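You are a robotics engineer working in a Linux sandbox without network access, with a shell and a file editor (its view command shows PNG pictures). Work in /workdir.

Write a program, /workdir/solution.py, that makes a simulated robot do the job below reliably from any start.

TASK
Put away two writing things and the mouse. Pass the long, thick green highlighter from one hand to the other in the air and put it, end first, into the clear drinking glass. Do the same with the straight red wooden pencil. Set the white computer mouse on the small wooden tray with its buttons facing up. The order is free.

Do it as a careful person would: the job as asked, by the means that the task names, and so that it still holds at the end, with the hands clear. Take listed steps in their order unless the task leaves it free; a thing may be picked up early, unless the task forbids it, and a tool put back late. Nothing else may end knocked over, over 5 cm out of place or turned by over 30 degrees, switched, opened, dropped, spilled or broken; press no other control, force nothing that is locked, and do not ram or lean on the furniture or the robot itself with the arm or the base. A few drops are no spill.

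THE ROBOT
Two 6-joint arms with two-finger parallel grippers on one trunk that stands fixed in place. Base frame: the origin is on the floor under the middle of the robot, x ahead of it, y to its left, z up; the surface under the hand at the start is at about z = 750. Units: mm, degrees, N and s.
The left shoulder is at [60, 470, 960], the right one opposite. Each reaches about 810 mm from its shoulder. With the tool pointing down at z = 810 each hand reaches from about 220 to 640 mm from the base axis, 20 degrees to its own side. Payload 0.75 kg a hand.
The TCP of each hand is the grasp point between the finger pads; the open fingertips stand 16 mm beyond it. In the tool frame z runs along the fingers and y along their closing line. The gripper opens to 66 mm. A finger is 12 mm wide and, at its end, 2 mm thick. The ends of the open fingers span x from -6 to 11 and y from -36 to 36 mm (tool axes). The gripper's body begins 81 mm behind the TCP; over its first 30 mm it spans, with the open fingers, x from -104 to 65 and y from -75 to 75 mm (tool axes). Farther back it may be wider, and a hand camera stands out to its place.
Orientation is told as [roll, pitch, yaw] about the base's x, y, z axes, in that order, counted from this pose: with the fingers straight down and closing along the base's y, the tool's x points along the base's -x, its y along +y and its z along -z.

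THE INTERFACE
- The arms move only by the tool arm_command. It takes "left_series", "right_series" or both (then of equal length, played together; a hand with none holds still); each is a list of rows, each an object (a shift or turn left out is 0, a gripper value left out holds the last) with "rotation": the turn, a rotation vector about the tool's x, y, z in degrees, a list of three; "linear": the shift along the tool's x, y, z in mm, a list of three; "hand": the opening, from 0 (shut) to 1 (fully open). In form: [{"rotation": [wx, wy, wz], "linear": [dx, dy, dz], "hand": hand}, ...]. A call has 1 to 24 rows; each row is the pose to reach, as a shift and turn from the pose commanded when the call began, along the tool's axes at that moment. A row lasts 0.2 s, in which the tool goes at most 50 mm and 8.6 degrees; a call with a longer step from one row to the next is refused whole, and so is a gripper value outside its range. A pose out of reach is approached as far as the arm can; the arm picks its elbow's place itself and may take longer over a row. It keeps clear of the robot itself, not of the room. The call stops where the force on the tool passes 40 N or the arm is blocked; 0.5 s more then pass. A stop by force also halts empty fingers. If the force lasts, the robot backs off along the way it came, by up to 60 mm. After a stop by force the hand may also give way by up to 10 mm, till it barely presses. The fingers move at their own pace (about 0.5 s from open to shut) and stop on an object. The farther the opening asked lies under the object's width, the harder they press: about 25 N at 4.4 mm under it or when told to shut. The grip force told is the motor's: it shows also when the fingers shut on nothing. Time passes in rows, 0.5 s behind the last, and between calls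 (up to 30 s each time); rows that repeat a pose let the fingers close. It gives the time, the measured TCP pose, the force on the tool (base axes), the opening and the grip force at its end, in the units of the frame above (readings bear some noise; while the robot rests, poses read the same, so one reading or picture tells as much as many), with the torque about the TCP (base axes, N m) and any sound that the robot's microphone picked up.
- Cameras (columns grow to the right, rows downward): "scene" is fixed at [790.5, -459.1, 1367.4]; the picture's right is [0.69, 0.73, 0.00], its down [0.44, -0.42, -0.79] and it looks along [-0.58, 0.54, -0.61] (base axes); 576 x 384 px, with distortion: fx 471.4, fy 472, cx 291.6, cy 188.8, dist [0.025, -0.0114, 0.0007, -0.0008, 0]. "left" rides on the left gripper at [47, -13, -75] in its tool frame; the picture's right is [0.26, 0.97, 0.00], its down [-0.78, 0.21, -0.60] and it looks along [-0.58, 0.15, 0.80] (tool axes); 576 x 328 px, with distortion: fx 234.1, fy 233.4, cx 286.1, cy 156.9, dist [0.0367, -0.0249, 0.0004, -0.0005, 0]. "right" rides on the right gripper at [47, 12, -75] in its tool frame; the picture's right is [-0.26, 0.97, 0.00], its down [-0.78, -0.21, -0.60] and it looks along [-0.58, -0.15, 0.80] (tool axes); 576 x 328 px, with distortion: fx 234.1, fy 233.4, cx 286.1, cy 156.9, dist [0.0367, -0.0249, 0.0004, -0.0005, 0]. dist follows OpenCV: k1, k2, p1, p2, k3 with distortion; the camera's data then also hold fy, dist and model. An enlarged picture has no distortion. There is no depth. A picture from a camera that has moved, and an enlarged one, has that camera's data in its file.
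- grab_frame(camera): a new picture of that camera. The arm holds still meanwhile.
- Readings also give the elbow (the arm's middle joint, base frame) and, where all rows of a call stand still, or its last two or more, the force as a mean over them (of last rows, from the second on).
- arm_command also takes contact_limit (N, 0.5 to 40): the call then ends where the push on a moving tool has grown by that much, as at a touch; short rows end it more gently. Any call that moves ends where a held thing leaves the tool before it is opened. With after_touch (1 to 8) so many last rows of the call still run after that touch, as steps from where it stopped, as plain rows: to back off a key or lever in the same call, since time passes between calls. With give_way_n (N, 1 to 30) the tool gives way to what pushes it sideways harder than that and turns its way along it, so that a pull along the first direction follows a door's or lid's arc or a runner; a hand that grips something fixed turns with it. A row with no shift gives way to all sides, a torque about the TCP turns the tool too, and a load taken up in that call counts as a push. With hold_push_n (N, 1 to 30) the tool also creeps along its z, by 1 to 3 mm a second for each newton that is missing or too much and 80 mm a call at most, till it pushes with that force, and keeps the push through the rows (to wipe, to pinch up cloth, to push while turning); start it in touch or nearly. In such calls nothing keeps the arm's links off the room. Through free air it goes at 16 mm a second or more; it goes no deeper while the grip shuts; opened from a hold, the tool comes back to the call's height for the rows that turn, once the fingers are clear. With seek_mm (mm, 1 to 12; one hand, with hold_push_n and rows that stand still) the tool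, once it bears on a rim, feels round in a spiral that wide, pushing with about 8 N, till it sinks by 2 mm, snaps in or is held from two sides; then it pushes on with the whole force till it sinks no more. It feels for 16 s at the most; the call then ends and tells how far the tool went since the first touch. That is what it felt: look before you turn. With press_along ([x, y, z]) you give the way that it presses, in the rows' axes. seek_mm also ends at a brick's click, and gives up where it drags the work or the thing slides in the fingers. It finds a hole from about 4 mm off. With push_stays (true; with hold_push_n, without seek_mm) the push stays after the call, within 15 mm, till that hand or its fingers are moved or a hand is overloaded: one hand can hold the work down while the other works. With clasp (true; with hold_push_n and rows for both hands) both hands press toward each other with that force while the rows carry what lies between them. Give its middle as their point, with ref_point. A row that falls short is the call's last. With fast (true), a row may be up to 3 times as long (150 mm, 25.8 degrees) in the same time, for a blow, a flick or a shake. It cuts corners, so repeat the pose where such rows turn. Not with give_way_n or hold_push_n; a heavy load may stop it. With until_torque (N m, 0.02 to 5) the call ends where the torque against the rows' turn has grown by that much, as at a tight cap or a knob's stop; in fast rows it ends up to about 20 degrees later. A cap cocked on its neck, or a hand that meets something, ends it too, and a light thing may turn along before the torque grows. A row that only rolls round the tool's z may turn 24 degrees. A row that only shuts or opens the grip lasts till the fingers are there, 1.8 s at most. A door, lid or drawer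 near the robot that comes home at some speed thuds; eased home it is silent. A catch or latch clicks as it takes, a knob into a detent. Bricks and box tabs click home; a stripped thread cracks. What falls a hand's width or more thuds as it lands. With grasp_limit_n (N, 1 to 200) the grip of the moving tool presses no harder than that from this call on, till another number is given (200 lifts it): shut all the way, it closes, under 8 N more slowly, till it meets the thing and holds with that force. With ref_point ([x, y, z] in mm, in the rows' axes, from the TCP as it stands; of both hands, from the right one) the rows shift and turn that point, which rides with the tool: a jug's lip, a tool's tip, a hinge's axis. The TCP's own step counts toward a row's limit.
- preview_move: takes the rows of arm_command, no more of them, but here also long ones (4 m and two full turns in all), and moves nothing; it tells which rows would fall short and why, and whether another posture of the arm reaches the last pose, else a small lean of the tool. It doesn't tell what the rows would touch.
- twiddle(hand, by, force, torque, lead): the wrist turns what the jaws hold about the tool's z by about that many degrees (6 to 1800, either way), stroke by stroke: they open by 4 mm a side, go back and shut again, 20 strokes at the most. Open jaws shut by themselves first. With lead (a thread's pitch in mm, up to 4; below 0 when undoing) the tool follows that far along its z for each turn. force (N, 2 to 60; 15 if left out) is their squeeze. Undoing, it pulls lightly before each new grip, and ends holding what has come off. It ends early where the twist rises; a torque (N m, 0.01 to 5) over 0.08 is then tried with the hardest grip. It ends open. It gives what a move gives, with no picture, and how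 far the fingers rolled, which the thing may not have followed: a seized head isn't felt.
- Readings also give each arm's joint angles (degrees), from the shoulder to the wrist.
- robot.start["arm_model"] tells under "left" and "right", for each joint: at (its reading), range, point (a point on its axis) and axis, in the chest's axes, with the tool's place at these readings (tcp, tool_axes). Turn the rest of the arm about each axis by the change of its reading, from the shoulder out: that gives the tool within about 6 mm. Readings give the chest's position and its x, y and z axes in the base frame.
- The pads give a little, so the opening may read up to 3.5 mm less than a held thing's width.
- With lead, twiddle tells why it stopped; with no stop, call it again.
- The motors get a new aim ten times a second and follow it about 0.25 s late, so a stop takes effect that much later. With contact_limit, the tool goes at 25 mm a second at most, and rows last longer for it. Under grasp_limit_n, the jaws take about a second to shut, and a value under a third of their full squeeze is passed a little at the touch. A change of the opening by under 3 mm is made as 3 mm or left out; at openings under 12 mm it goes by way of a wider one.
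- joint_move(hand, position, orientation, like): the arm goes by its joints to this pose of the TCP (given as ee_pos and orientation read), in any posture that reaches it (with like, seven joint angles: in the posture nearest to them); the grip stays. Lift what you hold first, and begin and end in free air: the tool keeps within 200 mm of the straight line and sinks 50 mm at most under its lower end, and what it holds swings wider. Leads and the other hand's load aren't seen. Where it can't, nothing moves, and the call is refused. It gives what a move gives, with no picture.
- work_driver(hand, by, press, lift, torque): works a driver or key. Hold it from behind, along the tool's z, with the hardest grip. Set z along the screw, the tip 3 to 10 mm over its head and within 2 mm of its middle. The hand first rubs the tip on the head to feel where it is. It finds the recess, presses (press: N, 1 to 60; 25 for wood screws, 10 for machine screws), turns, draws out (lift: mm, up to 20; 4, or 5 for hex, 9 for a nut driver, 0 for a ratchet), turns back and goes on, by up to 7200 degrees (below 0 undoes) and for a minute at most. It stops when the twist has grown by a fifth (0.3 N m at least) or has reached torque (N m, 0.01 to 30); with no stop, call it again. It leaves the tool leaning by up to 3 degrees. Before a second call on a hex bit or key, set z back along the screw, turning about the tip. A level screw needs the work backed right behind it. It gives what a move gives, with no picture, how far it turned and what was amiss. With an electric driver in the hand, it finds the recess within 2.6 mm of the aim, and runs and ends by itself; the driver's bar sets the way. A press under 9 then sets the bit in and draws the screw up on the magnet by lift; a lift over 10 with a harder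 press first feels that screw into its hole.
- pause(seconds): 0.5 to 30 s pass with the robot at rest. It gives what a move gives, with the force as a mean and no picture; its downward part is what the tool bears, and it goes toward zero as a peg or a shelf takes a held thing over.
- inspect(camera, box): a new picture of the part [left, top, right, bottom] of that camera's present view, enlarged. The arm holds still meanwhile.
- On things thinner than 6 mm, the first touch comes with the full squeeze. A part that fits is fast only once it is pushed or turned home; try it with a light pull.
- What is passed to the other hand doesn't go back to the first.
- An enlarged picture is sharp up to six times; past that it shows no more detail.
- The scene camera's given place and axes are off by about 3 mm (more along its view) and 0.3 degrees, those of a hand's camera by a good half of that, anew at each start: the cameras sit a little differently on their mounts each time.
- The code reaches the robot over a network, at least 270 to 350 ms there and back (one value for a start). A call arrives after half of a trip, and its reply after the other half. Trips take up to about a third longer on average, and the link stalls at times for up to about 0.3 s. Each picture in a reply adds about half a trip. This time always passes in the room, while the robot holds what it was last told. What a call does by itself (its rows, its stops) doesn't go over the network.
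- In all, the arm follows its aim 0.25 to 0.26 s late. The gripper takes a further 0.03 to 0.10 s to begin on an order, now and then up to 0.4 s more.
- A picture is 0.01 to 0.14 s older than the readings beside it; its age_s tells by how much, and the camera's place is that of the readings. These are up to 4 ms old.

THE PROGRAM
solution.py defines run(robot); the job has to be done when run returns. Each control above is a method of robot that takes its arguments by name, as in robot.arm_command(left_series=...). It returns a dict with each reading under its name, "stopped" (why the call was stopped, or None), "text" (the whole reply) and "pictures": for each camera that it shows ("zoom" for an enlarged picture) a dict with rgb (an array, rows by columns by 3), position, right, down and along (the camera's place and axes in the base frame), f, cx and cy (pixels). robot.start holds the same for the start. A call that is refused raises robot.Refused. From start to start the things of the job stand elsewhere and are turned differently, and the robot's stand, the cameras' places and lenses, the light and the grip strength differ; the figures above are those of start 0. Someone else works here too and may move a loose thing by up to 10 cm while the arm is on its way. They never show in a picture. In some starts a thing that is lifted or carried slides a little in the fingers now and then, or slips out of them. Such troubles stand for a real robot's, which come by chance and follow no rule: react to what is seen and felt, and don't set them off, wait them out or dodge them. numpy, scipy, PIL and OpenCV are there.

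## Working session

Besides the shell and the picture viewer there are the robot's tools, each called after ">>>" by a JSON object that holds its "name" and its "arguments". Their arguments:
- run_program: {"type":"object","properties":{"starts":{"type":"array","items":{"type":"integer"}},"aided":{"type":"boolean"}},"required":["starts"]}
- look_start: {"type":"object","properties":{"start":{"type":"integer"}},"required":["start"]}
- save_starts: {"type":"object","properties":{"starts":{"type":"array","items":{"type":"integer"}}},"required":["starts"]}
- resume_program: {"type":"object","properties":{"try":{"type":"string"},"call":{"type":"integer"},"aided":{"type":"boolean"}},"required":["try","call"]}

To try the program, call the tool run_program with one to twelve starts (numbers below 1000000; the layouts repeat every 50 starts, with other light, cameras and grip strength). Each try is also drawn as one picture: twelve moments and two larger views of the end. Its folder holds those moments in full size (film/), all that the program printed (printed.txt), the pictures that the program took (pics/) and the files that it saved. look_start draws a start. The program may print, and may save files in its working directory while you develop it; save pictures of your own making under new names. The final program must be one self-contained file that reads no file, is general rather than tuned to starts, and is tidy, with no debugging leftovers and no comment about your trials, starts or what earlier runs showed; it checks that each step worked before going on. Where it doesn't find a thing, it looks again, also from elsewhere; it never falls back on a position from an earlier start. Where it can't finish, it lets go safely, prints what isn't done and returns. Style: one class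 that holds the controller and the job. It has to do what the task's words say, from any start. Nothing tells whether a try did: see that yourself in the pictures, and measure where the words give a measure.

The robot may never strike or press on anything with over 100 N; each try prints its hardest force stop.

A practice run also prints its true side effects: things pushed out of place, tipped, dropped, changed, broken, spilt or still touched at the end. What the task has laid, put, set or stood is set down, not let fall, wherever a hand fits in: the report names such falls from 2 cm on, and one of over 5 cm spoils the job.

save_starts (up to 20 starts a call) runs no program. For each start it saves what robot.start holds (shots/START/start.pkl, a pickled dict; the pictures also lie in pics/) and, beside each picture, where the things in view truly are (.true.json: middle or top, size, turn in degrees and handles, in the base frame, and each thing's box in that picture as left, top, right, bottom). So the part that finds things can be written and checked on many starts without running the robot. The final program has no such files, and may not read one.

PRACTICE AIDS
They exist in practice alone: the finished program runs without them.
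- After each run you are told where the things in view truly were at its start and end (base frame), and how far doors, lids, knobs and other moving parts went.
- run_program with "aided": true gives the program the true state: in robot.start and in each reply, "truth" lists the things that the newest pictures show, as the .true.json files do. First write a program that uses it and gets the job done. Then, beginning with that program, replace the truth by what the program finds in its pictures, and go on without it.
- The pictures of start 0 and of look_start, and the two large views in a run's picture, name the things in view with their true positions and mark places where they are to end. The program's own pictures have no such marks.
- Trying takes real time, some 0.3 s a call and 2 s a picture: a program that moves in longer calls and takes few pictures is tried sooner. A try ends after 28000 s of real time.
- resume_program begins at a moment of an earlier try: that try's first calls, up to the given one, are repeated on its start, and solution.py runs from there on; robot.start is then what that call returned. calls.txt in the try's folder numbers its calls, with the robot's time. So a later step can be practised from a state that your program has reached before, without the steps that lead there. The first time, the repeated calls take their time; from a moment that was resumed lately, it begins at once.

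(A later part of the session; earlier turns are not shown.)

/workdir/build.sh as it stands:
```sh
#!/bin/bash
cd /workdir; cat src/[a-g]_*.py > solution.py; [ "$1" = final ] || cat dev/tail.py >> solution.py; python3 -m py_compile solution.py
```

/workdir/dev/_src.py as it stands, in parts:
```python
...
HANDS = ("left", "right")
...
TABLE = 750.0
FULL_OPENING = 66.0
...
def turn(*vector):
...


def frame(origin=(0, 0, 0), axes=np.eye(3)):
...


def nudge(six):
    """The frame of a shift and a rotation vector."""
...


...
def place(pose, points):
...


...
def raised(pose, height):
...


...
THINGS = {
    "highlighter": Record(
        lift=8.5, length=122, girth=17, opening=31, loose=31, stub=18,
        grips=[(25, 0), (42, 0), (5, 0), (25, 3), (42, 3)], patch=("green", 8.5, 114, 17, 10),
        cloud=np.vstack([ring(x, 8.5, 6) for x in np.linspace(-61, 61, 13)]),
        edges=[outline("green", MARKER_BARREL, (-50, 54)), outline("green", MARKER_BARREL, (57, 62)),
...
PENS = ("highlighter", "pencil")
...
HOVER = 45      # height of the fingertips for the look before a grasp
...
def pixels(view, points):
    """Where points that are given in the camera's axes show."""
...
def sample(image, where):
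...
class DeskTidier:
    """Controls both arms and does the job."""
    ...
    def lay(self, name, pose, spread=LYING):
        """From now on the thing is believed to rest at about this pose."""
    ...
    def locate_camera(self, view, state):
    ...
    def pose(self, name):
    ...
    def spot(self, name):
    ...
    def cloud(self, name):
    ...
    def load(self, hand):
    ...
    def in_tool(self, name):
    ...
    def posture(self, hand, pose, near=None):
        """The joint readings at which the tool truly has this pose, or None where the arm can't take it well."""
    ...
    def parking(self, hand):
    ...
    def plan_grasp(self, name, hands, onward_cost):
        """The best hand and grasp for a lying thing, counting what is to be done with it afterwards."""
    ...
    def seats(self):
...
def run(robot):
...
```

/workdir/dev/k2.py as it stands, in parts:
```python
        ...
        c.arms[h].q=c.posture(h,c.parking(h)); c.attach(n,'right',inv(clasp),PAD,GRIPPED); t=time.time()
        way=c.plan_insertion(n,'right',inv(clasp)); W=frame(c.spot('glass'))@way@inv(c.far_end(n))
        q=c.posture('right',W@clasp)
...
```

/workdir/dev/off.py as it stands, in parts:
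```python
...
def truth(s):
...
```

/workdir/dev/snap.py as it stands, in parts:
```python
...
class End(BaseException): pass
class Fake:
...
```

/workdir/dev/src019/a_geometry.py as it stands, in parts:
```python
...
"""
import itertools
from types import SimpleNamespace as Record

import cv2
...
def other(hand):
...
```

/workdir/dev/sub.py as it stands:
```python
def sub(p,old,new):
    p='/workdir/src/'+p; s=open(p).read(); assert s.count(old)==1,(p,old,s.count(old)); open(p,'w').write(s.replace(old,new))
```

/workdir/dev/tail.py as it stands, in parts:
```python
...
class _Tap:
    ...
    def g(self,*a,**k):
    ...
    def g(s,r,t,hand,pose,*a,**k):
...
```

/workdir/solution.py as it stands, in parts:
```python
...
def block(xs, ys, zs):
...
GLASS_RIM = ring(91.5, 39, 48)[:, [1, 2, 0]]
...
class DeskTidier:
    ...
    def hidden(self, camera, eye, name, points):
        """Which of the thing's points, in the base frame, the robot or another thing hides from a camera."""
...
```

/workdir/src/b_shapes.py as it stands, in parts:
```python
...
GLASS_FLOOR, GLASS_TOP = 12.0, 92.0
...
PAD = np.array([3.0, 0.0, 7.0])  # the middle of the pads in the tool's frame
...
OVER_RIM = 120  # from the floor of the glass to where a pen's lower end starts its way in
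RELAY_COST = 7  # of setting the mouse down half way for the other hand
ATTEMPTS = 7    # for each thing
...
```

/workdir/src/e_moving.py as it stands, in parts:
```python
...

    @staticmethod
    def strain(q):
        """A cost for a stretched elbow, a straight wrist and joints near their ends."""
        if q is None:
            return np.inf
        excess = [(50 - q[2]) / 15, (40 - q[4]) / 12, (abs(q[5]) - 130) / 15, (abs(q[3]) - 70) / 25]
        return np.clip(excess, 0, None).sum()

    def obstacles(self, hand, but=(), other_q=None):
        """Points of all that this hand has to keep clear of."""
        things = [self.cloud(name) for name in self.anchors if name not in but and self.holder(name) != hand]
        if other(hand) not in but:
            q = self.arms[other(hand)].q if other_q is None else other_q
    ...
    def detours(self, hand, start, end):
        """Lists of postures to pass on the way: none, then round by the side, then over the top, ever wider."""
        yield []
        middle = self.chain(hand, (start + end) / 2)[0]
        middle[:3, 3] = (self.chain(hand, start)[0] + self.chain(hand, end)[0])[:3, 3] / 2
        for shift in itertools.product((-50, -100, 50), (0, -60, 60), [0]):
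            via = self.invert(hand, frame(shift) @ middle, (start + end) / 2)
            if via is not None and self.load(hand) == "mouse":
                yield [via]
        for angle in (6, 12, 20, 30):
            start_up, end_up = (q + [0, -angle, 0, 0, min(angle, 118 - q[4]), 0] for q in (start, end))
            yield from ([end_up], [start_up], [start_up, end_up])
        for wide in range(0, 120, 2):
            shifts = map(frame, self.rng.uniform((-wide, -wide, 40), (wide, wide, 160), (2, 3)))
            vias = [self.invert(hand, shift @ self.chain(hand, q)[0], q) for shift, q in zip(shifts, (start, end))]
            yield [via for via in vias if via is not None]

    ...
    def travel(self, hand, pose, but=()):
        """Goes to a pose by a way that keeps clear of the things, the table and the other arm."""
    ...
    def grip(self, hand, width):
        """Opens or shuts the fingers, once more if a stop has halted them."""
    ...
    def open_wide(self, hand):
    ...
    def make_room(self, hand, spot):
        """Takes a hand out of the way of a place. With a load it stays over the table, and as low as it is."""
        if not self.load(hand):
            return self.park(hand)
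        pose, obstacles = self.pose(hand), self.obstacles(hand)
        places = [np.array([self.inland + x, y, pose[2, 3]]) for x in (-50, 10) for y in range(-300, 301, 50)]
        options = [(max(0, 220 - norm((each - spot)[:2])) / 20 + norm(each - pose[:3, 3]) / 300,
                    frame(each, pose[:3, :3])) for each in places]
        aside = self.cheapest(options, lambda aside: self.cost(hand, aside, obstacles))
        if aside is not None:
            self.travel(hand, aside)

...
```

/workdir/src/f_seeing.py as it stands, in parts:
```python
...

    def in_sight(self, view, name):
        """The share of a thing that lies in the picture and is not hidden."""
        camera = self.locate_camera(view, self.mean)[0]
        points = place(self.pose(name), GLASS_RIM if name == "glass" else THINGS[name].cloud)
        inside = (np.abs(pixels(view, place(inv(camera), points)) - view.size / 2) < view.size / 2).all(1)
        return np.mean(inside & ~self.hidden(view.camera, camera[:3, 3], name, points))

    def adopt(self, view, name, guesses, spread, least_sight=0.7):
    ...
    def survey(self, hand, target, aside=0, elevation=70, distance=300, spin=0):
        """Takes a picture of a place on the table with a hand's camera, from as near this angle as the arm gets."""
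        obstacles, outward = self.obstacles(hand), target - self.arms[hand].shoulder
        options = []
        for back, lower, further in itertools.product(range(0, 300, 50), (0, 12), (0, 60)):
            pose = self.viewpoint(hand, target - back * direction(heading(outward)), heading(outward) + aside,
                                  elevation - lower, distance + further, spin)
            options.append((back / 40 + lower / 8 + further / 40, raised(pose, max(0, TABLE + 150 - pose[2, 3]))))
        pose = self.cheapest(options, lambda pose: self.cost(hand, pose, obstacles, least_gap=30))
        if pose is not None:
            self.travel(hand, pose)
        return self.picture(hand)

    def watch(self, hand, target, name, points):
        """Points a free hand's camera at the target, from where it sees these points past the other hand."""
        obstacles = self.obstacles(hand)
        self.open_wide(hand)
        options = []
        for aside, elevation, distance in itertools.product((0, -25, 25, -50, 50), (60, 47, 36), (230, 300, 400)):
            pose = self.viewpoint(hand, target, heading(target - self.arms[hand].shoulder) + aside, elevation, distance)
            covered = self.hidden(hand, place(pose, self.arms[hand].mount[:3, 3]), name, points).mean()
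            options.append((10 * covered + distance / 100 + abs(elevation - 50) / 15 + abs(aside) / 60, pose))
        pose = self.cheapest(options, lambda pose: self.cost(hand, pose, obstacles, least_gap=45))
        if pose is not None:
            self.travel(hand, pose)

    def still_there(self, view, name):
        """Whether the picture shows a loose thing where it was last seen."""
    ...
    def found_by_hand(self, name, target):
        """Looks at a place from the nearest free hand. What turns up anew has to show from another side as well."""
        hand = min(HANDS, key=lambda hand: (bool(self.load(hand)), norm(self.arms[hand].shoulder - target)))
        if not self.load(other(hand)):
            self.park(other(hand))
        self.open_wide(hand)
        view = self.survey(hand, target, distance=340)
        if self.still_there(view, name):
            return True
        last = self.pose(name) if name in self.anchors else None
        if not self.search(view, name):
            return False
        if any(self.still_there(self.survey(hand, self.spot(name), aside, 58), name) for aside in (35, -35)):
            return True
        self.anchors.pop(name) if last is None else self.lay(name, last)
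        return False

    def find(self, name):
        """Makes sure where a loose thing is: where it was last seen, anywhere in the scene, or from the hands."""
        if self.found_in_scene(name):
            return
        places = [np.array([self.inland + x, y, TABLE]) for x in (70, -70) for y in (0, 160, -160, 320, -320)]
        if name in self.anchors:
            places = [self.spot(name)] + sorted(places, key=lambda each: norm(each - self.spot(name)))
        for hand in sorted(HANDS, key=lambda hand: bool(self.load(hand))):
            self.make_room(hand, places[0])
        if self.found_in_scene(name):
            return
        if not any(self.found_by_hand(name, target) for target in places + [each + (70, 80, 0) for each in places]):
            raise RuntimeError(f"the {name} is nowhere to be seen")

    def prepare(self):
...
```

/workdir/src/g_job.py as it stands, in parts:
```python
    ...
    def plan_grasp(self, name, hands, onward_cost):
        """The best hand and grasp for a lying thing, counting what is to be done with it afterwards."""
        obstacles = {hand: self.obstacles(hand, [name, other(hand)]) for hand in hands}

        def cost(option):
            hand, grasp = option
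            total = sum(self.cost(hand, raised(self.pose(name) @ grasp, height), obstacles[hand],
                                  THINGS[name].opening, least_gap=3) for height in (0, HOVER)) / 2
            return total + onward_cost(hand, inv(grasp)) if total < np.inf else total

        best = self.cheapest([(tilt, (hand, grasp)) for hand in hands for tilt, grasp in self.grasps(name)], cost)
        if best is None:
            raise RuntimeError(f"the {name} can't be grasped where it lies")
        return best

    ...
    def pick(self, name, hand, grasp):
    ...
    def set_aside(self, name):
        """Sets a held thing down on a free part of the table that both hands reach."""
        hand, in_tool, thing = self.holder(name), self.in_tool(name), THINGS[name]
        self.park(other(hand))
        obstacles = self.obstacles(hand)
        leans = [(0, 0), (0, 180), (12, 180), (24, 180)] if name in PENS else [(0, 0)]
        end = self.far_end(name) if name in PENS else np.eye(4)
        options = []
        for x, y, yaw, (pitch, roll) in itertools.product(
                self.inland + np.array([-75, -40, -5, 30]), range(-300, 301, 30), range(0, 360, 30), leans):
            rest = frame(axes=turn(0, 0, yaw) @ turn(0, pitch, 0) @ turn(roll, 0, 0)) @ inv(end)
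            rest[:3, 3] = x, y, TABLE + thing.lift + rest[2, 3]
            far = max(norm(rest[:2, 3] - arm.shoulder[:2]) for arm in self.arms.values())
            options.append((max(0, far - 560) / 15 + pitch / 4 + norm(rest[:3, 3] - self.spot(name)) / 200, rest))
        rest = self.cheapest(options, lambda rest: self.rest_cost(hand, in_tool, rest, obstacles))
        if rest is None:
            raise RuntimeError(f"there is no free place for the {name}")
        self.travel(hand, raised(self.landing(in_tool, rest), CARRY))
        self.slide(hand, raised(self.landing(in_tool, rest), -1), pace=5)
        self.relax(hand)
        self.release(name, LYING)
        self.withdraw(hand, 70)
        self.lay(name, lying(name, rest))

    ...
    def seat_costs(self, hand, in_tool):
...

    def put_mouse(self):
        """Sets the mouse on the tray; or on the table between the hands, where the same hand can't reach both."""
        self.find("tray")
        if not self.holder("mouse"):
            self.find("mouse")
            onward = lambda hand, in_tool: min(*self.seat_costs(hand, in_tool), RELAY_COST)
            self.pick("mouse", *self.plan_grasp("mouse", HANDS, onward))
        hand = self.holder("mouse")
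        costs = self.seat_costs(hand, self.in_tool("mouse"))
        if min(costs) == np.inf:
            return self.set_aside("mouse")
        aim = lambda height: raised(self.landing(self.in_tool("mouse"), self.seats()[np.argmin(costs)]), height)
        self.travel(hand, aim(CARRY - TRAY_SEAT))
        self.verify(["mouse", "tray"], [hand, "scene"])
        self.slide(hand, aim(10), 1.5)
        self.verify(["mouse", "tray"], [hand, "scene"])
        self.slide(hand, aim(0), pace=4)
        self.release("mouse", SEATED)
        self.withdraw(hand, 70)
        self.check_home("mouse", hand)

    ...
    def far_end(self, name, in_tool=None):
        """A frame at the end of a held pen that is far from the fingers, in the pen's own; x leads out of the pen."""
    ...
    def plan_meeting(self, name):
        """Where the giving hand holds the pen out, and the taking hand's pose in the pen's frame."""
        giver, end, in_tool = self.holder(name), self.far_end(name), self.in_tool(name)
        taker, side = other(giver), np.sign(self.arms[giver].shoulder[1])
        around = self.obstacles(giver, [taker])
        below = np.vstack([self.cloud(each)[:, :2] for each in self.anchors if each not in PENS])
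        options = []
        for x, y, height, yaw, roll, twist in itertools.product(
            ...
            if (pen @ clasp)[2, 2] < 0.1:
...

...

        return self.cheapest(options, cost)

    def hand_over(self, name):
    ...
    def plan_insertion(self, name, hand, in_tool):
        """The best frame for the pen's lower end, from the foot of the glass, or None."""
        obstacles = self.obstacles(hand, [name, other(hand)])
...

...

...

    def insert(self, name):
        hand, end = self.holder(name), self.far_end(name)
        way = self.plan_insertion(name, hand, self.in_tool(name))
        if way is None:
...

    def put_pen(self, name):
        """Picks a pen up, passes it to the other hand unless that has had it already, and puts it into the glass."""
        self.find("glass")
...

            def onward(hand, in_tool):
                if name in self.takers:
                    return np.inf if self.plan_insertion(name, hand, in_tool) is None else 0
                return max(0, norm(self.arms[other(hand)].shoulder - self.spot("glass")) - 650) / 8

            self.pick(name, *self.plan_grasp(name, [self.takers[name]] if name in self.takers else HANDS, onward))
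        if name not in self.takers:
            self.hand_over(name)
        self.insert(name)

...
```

```bash
cd /workdir; python3 - <<'E'
import sys; sys.path.insert(0,'dev')
from sub import sub
sub('e_moving.py',"""        for angle in (6, 12, 20, 30):
            start_up, end_up = (q + [0, -angle, 0, 0, min(angle, 118 - q[4]), 0] for q in (start, end))
            yield from ([end_up], [start_up], [start_up, end_up])
""","""        for angle in (6, 12, 20, 30):
            start_up, middle_up, end_up = (q + [0, -angle, 0, 0, min(angle, 118 - q[4]), 0]
                                           for q in (start, (start + end) / 2, end))
            yield from ([middle_up], [end_up], [start_up], [start_up, end_up])
""")
sub('e_moving.py',"""    @staticmethod
    def cheapest(options, further_cost):
        \"\"\"Of (cost, option) pairs, the option with the lowest total cost, or None.\"\"\"
        best, lowest = None, np.inf
        for cost, option in sorted(options, key=lambda pair: pair[0]):
            if cost >= lowest:
                break
            total = cost + further_cost(option)
            if total < lowest:
                best, lowest = option, total
        return best
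""","""    @staticmethod
    def cheapest(options, further_cost):
        \"\"\"Of (cost, option) pairs, the option with the lowest total cost, or None; and that cost.\"\"\"
        best, lowest = None, np.inf
        for cost, option in sorted(options, key=lambda pair: pair[0]):
            if cost >= lowest:
                break
            total = cost + further_cost(option)
            if total < lowest:
                best, lowest = option, total
        return best, lowest
""")
sub('e_moving.py',"aside = self.cheapest(","aside, _ = self.cheapest(")
s=open('src/f_seeing.py').read(); assert s.count("pose = self.cheapest(")==2; open('src/f_seeing.py','w').write(s.replace("pose = self.cheapest(","pose, _ = self.cheapest("))
sub('g_job.py',"best = self.cheapest(","best, _ = self.cheapest(")
sub('g_job.py',"rest = self.cheapest(","rest, _ = self.cheapest(")
sub('g_job.py',"        return self.cheapest(options, cost)\n","        return self.cheapest(options, cost)[0]\n")
sub('g_job.py',"""The best frame for the pen's lower end, from the foot of the glass, or None.""","""The best frame for the pen's lower end, from the foot of the glass, or None; and its cost.""")
sub('g_job.py',"way = self.plan_insertion(name, hand, self.in_tool(name))","way, _ = self.plan_insertion(name, hand, self.in_tool(name))")
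sub('g_job.py',"return np.inf if self.plan_insertion(name, hand, in_tool) is None else 0","return self.plan_insertion(name, hand, in_tool)[1]")
sub('g_job.py',"""        self.open_wide(hand)
        self.travel(hand, raised(self.pose(name) @ grasp, HOVER))
""","""        hover = raised(self.pose(name) @ grasp, HOVER)
        if self.cost(hand, hover, self.obstacles(hand), FULL_OPENING, least_gap=12) < np.inf:
            self.open_wide(hand)
        else:
            self.grip(hand, THINGS[name].opening)
        self.travel(hand, hover)
""")
sub('f_seeing.py',"""for each in places]):
            raise RuntimeError""","""for each in places]):
            self.anchors.pop(name, None)
            raise RuntimeError""")
E
sed -i "s/way=c.plan_insertion(n,'right',inv(clasp))/way,_=c.plan_insertion(n,'right',inv(clasp))/" dev/k2.py
python3 dev/tr3.py
```

```text
017_start7 124 [ 35.  43.  78.  68.  73. 118.] [ 61.  40.  65. -65.  59.  93.] [369. -29. 881.] [484.   1. 981.] [549.   0. 750.] [[52.0, 101.0], [34.0, 125.0]]
(none) (19,40 z973) (none) (none) (none) (28,92 z973) (none) (none) (none) (33,104 z1001) (33,103 z1165) (none) (none) (33,104 z1078) (33,103 z1239) (none) (none) (none) 
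017_start10 164 [ 35.  43.  78.  66.  75. 117.] [ 55.  42.  62. -63.  81. 100.] [369. -29. 883.] [ 516. -116.  981.] [ 572. -149.  750.] [[64.0, 103.0], [34.0, 125.0]]
(none) (20,41 z972) (none) (none) (none) (27,93 z972) (none) (none) (none) (33,106 z1004) (33,105 z1151) (none) (none) (33,106 z1082) (33,105 z1219) (33,105 z1158) (none) (none) 
019_start4 90 [ 37.  41.  87.  72.  72. 107.] [ 63.  45.  58. -61.  88. 101.] [332. -30. 875.] [455. -69. 981.] [ 511. -101.  750.] [[42.0, 89.0], [34.0, 125.0]]
(none) (18,39 z973) (none) (none) (none) (26,90 z973) (none) (none) (none) (32,91 z996) (33,90 z1149) (none) (none) (33,92 z1074) (33,91 z1217) (none) (none) (none) 
019_start26 88 [ 36.  43.  77.  64.  75. 118.] [ 62.  40.  67. -64.  85. 105.] [370. -30. 884.] [461. -95. 982.] [ 516. -127.  750.] [[30.0, 104.0], [34.0, 125.0]]
(none) (18,44 z980) (none) (none) (none) (26,94 z980) (none) (none) (none) (31,106 z1005) (30,105 z1153) (none) (none) (31,106 z1082) (31,106 z1219) (none) (none) (none) 
019_start3 258 [ 25.  50.  60.   3.  67. -84.] [  54.   59.   35.  -69.   54. -110.] [ 558. -228.  804.] [591.   4. 983.] [558. -43. 750.] [[26.0, 38.0], [35.0, 126.0]]
(2,38 z978) (1,39 z978) (8,38 z1046) (3,45 z978) (26,45 z1046) (15,39 z983) (25,38 z1111) (25,43 z978) (28,43 z1111) (26,39 z1058) (26,38 z1189) (27,41 z992) (27,41 z1189) (26,39 z1142) (26,38 z1271) (27,40 z1075) (27,40 z1271) (2,48 z978) 
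017_start7 199 [ 35.  44.  75.  67.  74. 119.] [ 25.  43.  48.  53.  52. -44.] [370. -21. 882.] [ 601.  -58. 1020.] [548.   1. 750.] [[33.0, 103.0], [34.0, 126.0]]
(4,103 z1032) (15,104 z1032) (32,103 z1093) (11,110 z1032) (34,110 z1093) (20,104 z1067) (32,103 z1150) (15,108 z1032) (34,108 z1150) (28,105 z1138) (32,103 z1218) (21,105 z1086) (33,105 z1218) (32,104 z1214) (32,103 z1290) (25,104 z1163) (33,104 z1290) (9,113 z1032) 
```

```bash
cd /workdir; cat > dev/k3.py <<'E'
from off import *
rng=np.random.default_rng(int(sys.argv[1]))
for S in map(int,sys.argv[2:]):
    st=pickle.load(open(f'/workdir/shots/{S}/start.pkl','rb')); c=DeskTidier(Record(start=st)); T=truth(S)
    for k in T: c.lay(k,T[k])
    c.inland=np.mean([T[k][0,3] for k in T])
    for h in HANDS: c.arms[h].q=c.posture(h,c.parking(h))
    c.lay('mouse',c.seats()[0]); n=PENS[S%2]; c.anchors.pop(PENS[1-S%2])
    while True:
        c.lay(n,frame((c.inland+rng.uniform(-60,60),rng.uniform(-120,80),TABLE+THINGS[n].lift),turn(0,0,rng.uniform(0,360))))
        if cdist(c.cloud(n)[:,:2],np.vstack([c.cloud('glass'),c.cloud('tray')])[:,:2]).min()>8: break
    t=time.process_time(); cnt=[0]
    def onward(h,it): cnt[0]+=1; return c.plan_insertion(n,h,it)[1]
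    try: h,g=c.plan_grasp(n,['right'],onward)
    except RuntimeError as e: print(S,n[:4],c.spot(n).round(),e,cnt,'%.0fs'%(time.process_time()-t)); continue
    t=time.process_time()-t
    print(S,n[:4],c.spot(n).round(),'glass',c.spot('glass')[:2],'tilt %d x %d'%(np.degrees(np.arccos(-g[2,2])),g[0,3]),cnt,'%.0fs'%t,'cost',np.round([c.plan_insertion(n,h,inv(g@nudge(k*rng.normal(size=6)*[2,0,2,0,3,0])))[1] for k in (0,1,1,1)],1),flush=True)
E
timeout 500 python3 dev/k3.py 0 6 24 3 9 10 13 & timeout 500 python3 dev/k3.py 1 0 7 22 23 26 29; wait
```

```text
0 high [406.  70. 758.] glass [486.   5.] tilt 21 x -25 [9] 4s cost [1.3 1.3 1.2 1.5]
7 penc [426. -88. 754.] glass [552.   0.] tilt 0 x -22 [6] 3s cost [0.8 0.7 0.9 0.8]
6 high [383.  43. 758.] glass [531.  -4.] tilt 11 x -23 [15] 15s cost [1.9 inf 1.8 1.7]
24 high [344. -42. 758.] glass [451. -45.] tilt 10 x -23 [11] 18s cost [1.6 1.5 inf inf]
3 penc [475. -60. 754.] glass [566. -43.] tilt 10 x 24 [2] 1s cost [0.3 0.2 0.3 0.4]
9 penc [423.  53. 754.] glass [ 535. -292.] tilt 21 x -27 [2] 0s cost [0.1 0.1 0.1 0.1]
22 high [ 416. -104.  758.] glass [561. -29.] tilt 21 x -25 [60] 71s cost [2.4 2.6 2.8 2.4]
23 penc [443.  34. 754.] glass [ 568. -115.] tilt 10 x -24 [1] 0s cost [0.1 0.1 0.1 0.1]
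10 high [416. -51. 758.] glass [ 569. -147.] tilt 21 x 25 [24] 44s cost [1.  1.1 1.1 1.5]
13 penc [434. -37. 754.] glass [483.  -3.] tilt 32 x 30 [4] 1s cost [0.1 0.1 0.1 0.1]
26 high [387. -68. 758.] glass [ 515. -126.] tilt 10 x -23 [30] 54s cost [1.6 1.5 inf 1.4]
29 penc [411. -42. 754.] glass [510.   6.] tilt 10 x -24 [3] 2s cost [0.3 0.4 0.4 0.3]
```

```bash
cd /workdir; python3 - <<'E'
import sys; sys.path.insert(0,'dev')
from sub import sub
sub('g_job.py',"""    def put_pen(self, name):
""","""    def pen_cost(self, name, hand, in_tool):
        \"\"\"How hard it will be to get a pen into the glass after this hand has picked it up like this.\"\"\"
        if name not in self.takers:
            return max(0, norm(self.arms[other(hand)].shoulder - self.spot("glass")) - 650) / 8
        if norm((in_tool @ self.far_end(name, in_tool))[:3, 3] - PAD) < GLASS_TOP + 5:
            return RELAY_COST
        return min(self.plan_insertion(name, hand, in_tool)[1], RELAY_COST)

    def put_pen(self, name):
""")
sub('g_job.py',"""
            def onward(hand, in_tool):
                if name in self.takers:
                    return self.plan_insertion(name, hand, in_tool)[1]
                return max(0, norm(self.arms[other(hand)].shoulder - self.spot("glass")) - 650) / 8

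            self.pick(name, *self.plan_grasp(name, [self.takers[name]] if name in self.takers else HANDS, onward))
""","""            hands = [self.takers[name]] if name in self.takers else HANDS
            self.pick(name, *self.plan_grasp(name, hands, partial(self.pen_cost, name)))
""")
sub('g_job.py',"""    def put_mouse(self):
""","""    def mouse_cost(self, hand, in_tool):
        return min(*self.seat_costs(hand, in_tool), RELAY_COST)

    def put_mouse(self):
""")
sub('g_job.py',"""            onward = lambda hand, in_tool: min(*self.seat_costs(hand, in_tool), RELAY_COST)
            self.pick("mouse", *self.plan_grasp("mouse", HANDS, onward))
""","""            self.pick("mouse", *self.plan_grasp("mouse", HANDS, self.mouse_cost))
""")
sub('a_geometry.py',"import itertools\n","import itertools\nfrom functools import partial\n")
sub('b_shapes.py',"# of setting the mouse down half way for the other hand","# of setting a thing down on the way, to take it anew")
E
sed -i "s/    def onward(h,it): cnt\[0\]+=1; return c.plan_insertion(n,h,it)\[1\]/    c.takers[n]='right'\n    def onward(h,it): cnt[0]+=1; return c.pen_cost(n,h,it)/" dev/k3.py
timeout 500 python3 dev/k3.py 0 6 24 3 9 10 13 2 4 & timeout 500 python3 dev/k3.py 1 0 7 22 23 26 29 8 12; wait
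```

```text
0 high [406.  70. 758.] glass [486.   5.] tilt 10 x -40 [15] 1s cost [0.7 0.8 0.6 0.8]
6 high [383.  43. 758.] glass [531.  -4.] tilt 4 x -39 [21] 2s cost [1.1 1.3 1.  1. ]
24 high [344. -42. 758.] glass [451. -45.] tilt 0 x -39 [26] 2s cost [0.8 0.6 1.2 1. ]
7 penc [426. -88. 754.] glass [552.   0.] tilt 0 x -22 [6] 3s cost [0.8 0.7 0.9 0.8]
3 penc [475. -60. 754.] glass [566. -43.] tilt 10 x 24 [2] 1s cost [0.3 0.2 0.3 0.4]
9 penc [423.  53. 754.] glass [ 535. -292.] tilt 21 x -27 [2] 0s cost [0.1 0.1 0.1 0.1]
22 high [ 416. -104.  758.] glass [561. -29.] tilt 0 x -39 [68] 2s cost [1.2 1.4 1.4 1.1]
23 penc [443.  34. 754.] glass [ 568. -115.] tilt 10 x -24 [1] 0s cost [0.1 0.1 0.1 0.1]
10 high [416. -51. 758.] glass [ 569. -147.] tilt 0 x -39 [50] 3s cost [0.9 0.9 1.2 1.4]
13 penc [434. -37. 754.] glass [483.  -3.] tilt 32 x 30 [4] 1s cost [0.1 0.1 0.1 0.1]
2 high [451.  42. 758.] glass [498. -43.] tilt 14 x 41 [5] 1s cost [0.5 0.5 0.3 0.2]
4 high [366.  15. 758.] glass [512. -99.] tilt 0 x -39 [34] 3s cost [0.9 1.8 0.8 0.3]
26 high [387. -68. 758.] glass [ 515. -126.] tilt 0 x -39 [57] 8s cost [0.9 0.7 1.  0.8]
29 penc [411. -42. 754.] glass [510.   6.] tilt 10 x -24 [3] 2s cost [0.3 0.4 0.4 0.3]
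8 high [ 449. -117.  758.] glass [493.  -2.] tilt 10 x -40 [45] 2s cost [0.6 0.8 0.5 0.7]
12 high [446. -12. 758.] glass [ 480. -209.] tilt 0 x 39 [26] 1s cost [0.7 0.8 0.7 0.8]
```

```bash
cd /workdir; sed -e '/^R=Fake/,$d' dev/snap.py > dev/probe.py; cat >> dev/probe.py <<'E'
R=Fake(d); _a=DeskTidier.adopt
def adopt(job,view,name,*a,**k):
    r=_a(job,view,name,*a,**k)
    if r and name=='pencil' and not k:
        seen=place(inv(job.locate_camera(view,job.mean)[0])@job.pose(name),[(x,0,0) for x in (-82,-70,-50,0,50,80)])
        print(os.path.basename(d),R.n,view.camera,job.spot(name).round(),np.round(sample(view.shades['red'],pixels(view,seen)[None])[0],2).tolist().__repr__() and ' '.join('%.2f'%x for x in sample(view.shades['red'],pixels(view,seen)[None])[0]),flush=True)
    if R.n>int(sys.argv[2]): raise End()
    return r
DeskTidier.adopt=adopt
try: run(R)
except End as e: pass
E
(python3 dev/probe.py runs/020_start63 520; python3 dev/probe.py runs/019_start26 170) | grep _start & (python3 dev/probe.py runs/020_start74 306; python3 dev/probe.py runs/019_start0 260; for s in 50 54 56 59 76 79; do python3 dev/probe.py runs/020_start$s 8; done) | grep _start; wait
```

```text
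020_start63 5 scene [332. 250. 754.] 0.36 -0.01 0.79 0.75 0.78 0.21
020_start63 315 left [549. 377. 754.] -0.01 0.01 0.00 0.21 0.32 0.00
020_start63 342 left [548. 374. 754.] 0.03 0.45 0.00 0.30 0.76 -0.01
020_start63 397 left [548. 377. 754.] -0.01 0.01 0.00 0.20 0.33 0.01
020_start63 425 left [548. 374. 754.] 0.14 0.44 -0.00 0.33 0.77 -0.00
020_start63 480 left [548. 377. 754.] -0.02 0.01 0.00 0.17 0.30 0.00
020_start63 507 left [548. 375. 754.] 0.01 0.45 0.00 0.31 0.75 -0.00
019_start26 5 scene [419.  29. 754.] 0.35 0.00 0.57 0.65 0.60 0.22
019_start26 167 scene [ 463. -120.  754.] 0.40 0.02 0.84 0.42 0.81 0.23
020_start74 5 scene [255. 199. 754.] 0.39 0.00 0.74 0.77 0.76 0.20
020_start74 295 left [645. 429. 754.] -0.02 -0.02 -0.01 0.49 0.52 -0.00
020_start74 305 right [ 349. -108.  754.] 0.35 0.01 0.75 0.78 0.76 0.21
019_start0 5 scene [346. 188. 754.] 0.37 0.01 0.61 0.74 0.71 0.22
019_start0 206 left [ 398. -198.  759.] 0.01 0.01 0.34 0.32 0.33 0.00
019_start0 213 left [ 399. -198.  759.] 0.01 0.01 0.31 0.33 0.31 0.01
019_start0 234 left [546. 373. 754.] 0.01 -0.02 0.00 0.27 0.43 0.01
019_start0 250 left [547. 372. 754.] -0.01 0.39 0.01 0.35 0.82 -0.00
020_start50 5 scene [348. 184. 754.] 0.34 -0.02 0.47 0.59 0.60 0.21
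020_start54 5 scene [409. 160. 754.] 0.37 0.00 0.77 0.84 0.68 0.22
020_start56 5 scene [383. 201. 754.] 0.38 0.01 0.78 0.82 0.79 0.21
020_start59 5 scene [447. 155. 754.] 0.34 0.02 0.79 0.76 0.80 0.23
020_start76 5 scene [419.  29. 754.] 0.36 0.00 0.60 0.66 0.61 0.22
020_start79 5 scene [401. 168. 754.] 0.34 0.00 0.56 0.60 0.64 0.21
```

```bash
cd /workdir; python3 - <<'E'
import sys; sys.path.insert(0,'dev')
from sub import sub
sub('f_seeing.py',"""    def in_sight(self, view, name):
        \"\"\"The share of a thing that lies in the picture and is not hidden.\"\"\"
        camera = self.locate_camera(view, self.mean)[0]
        points = place(self.pose(name), GLASS_RIM if name == "glass" else THINGS[name].cloud)
        inside = (np.abs(pixels(view, place(inv(camera), points)) - view.size / 2) < view.size / 2).all(1)
        return np.mean(inside & ~self.hidden(view.camera, camera[:3, 3], name, points))
""","""    def sighted(self, view, name, points):
        \"\"\"Where these points of a thing lie in the picture, and which of them show there.\"\"\"
        camera, points = self.locate_camera(view, self.mean)[0], place(self.pose(name), points)
        where = pixels(view, place(inv(camera), points))
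        inside = (np.abs(where - view.size / 2) < view.size / 2).all(1)
        return where, inside & ~self.hidden(view.camera, camera[:3, 3], name, points)

    def in_sight(self, view, name):
        \"\"\"The share of a thing that lies in the picture and is not hidden.\"\"\"
        return self.sighted(view, name, GLASS_RIM if name == "glass" else THINGS[name].cloud)[1].mean()

    def red_throughout(self, view):
        \"\"\"Whether red shows all along what is taken for the pencil, which tells it from a bent red lead.\"\"\"
        where, shows = self.sighted(view, "pencil", block((-82, -55, -35, -15, 5, 25, 45, 65), [0], [0]))
        return (sample(view.shades["red"], where[None])[0][shows] > 0.12).all()
""")
sub('f_seeing.py',"""        if any(self.still_there(self.survey(hand, self.spot(name), aside, 58), name) for aside in (35, -35)):
            return True
""","""        views = (self.survey(hand, self.spot(name), aside, 58) for aside in (35, -35))
        if (name != "pencil" or self.red_throughout(view)) and any(self.still_there(each, name) for each in views):
            return True
""")
E
awk 'length>120{print FILENAME":"FNR": "$0}' src/*.py; ./build.sh; python3 -m pyflakes solution.py 2>/dev/null | head
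```

```text
(no output)
```

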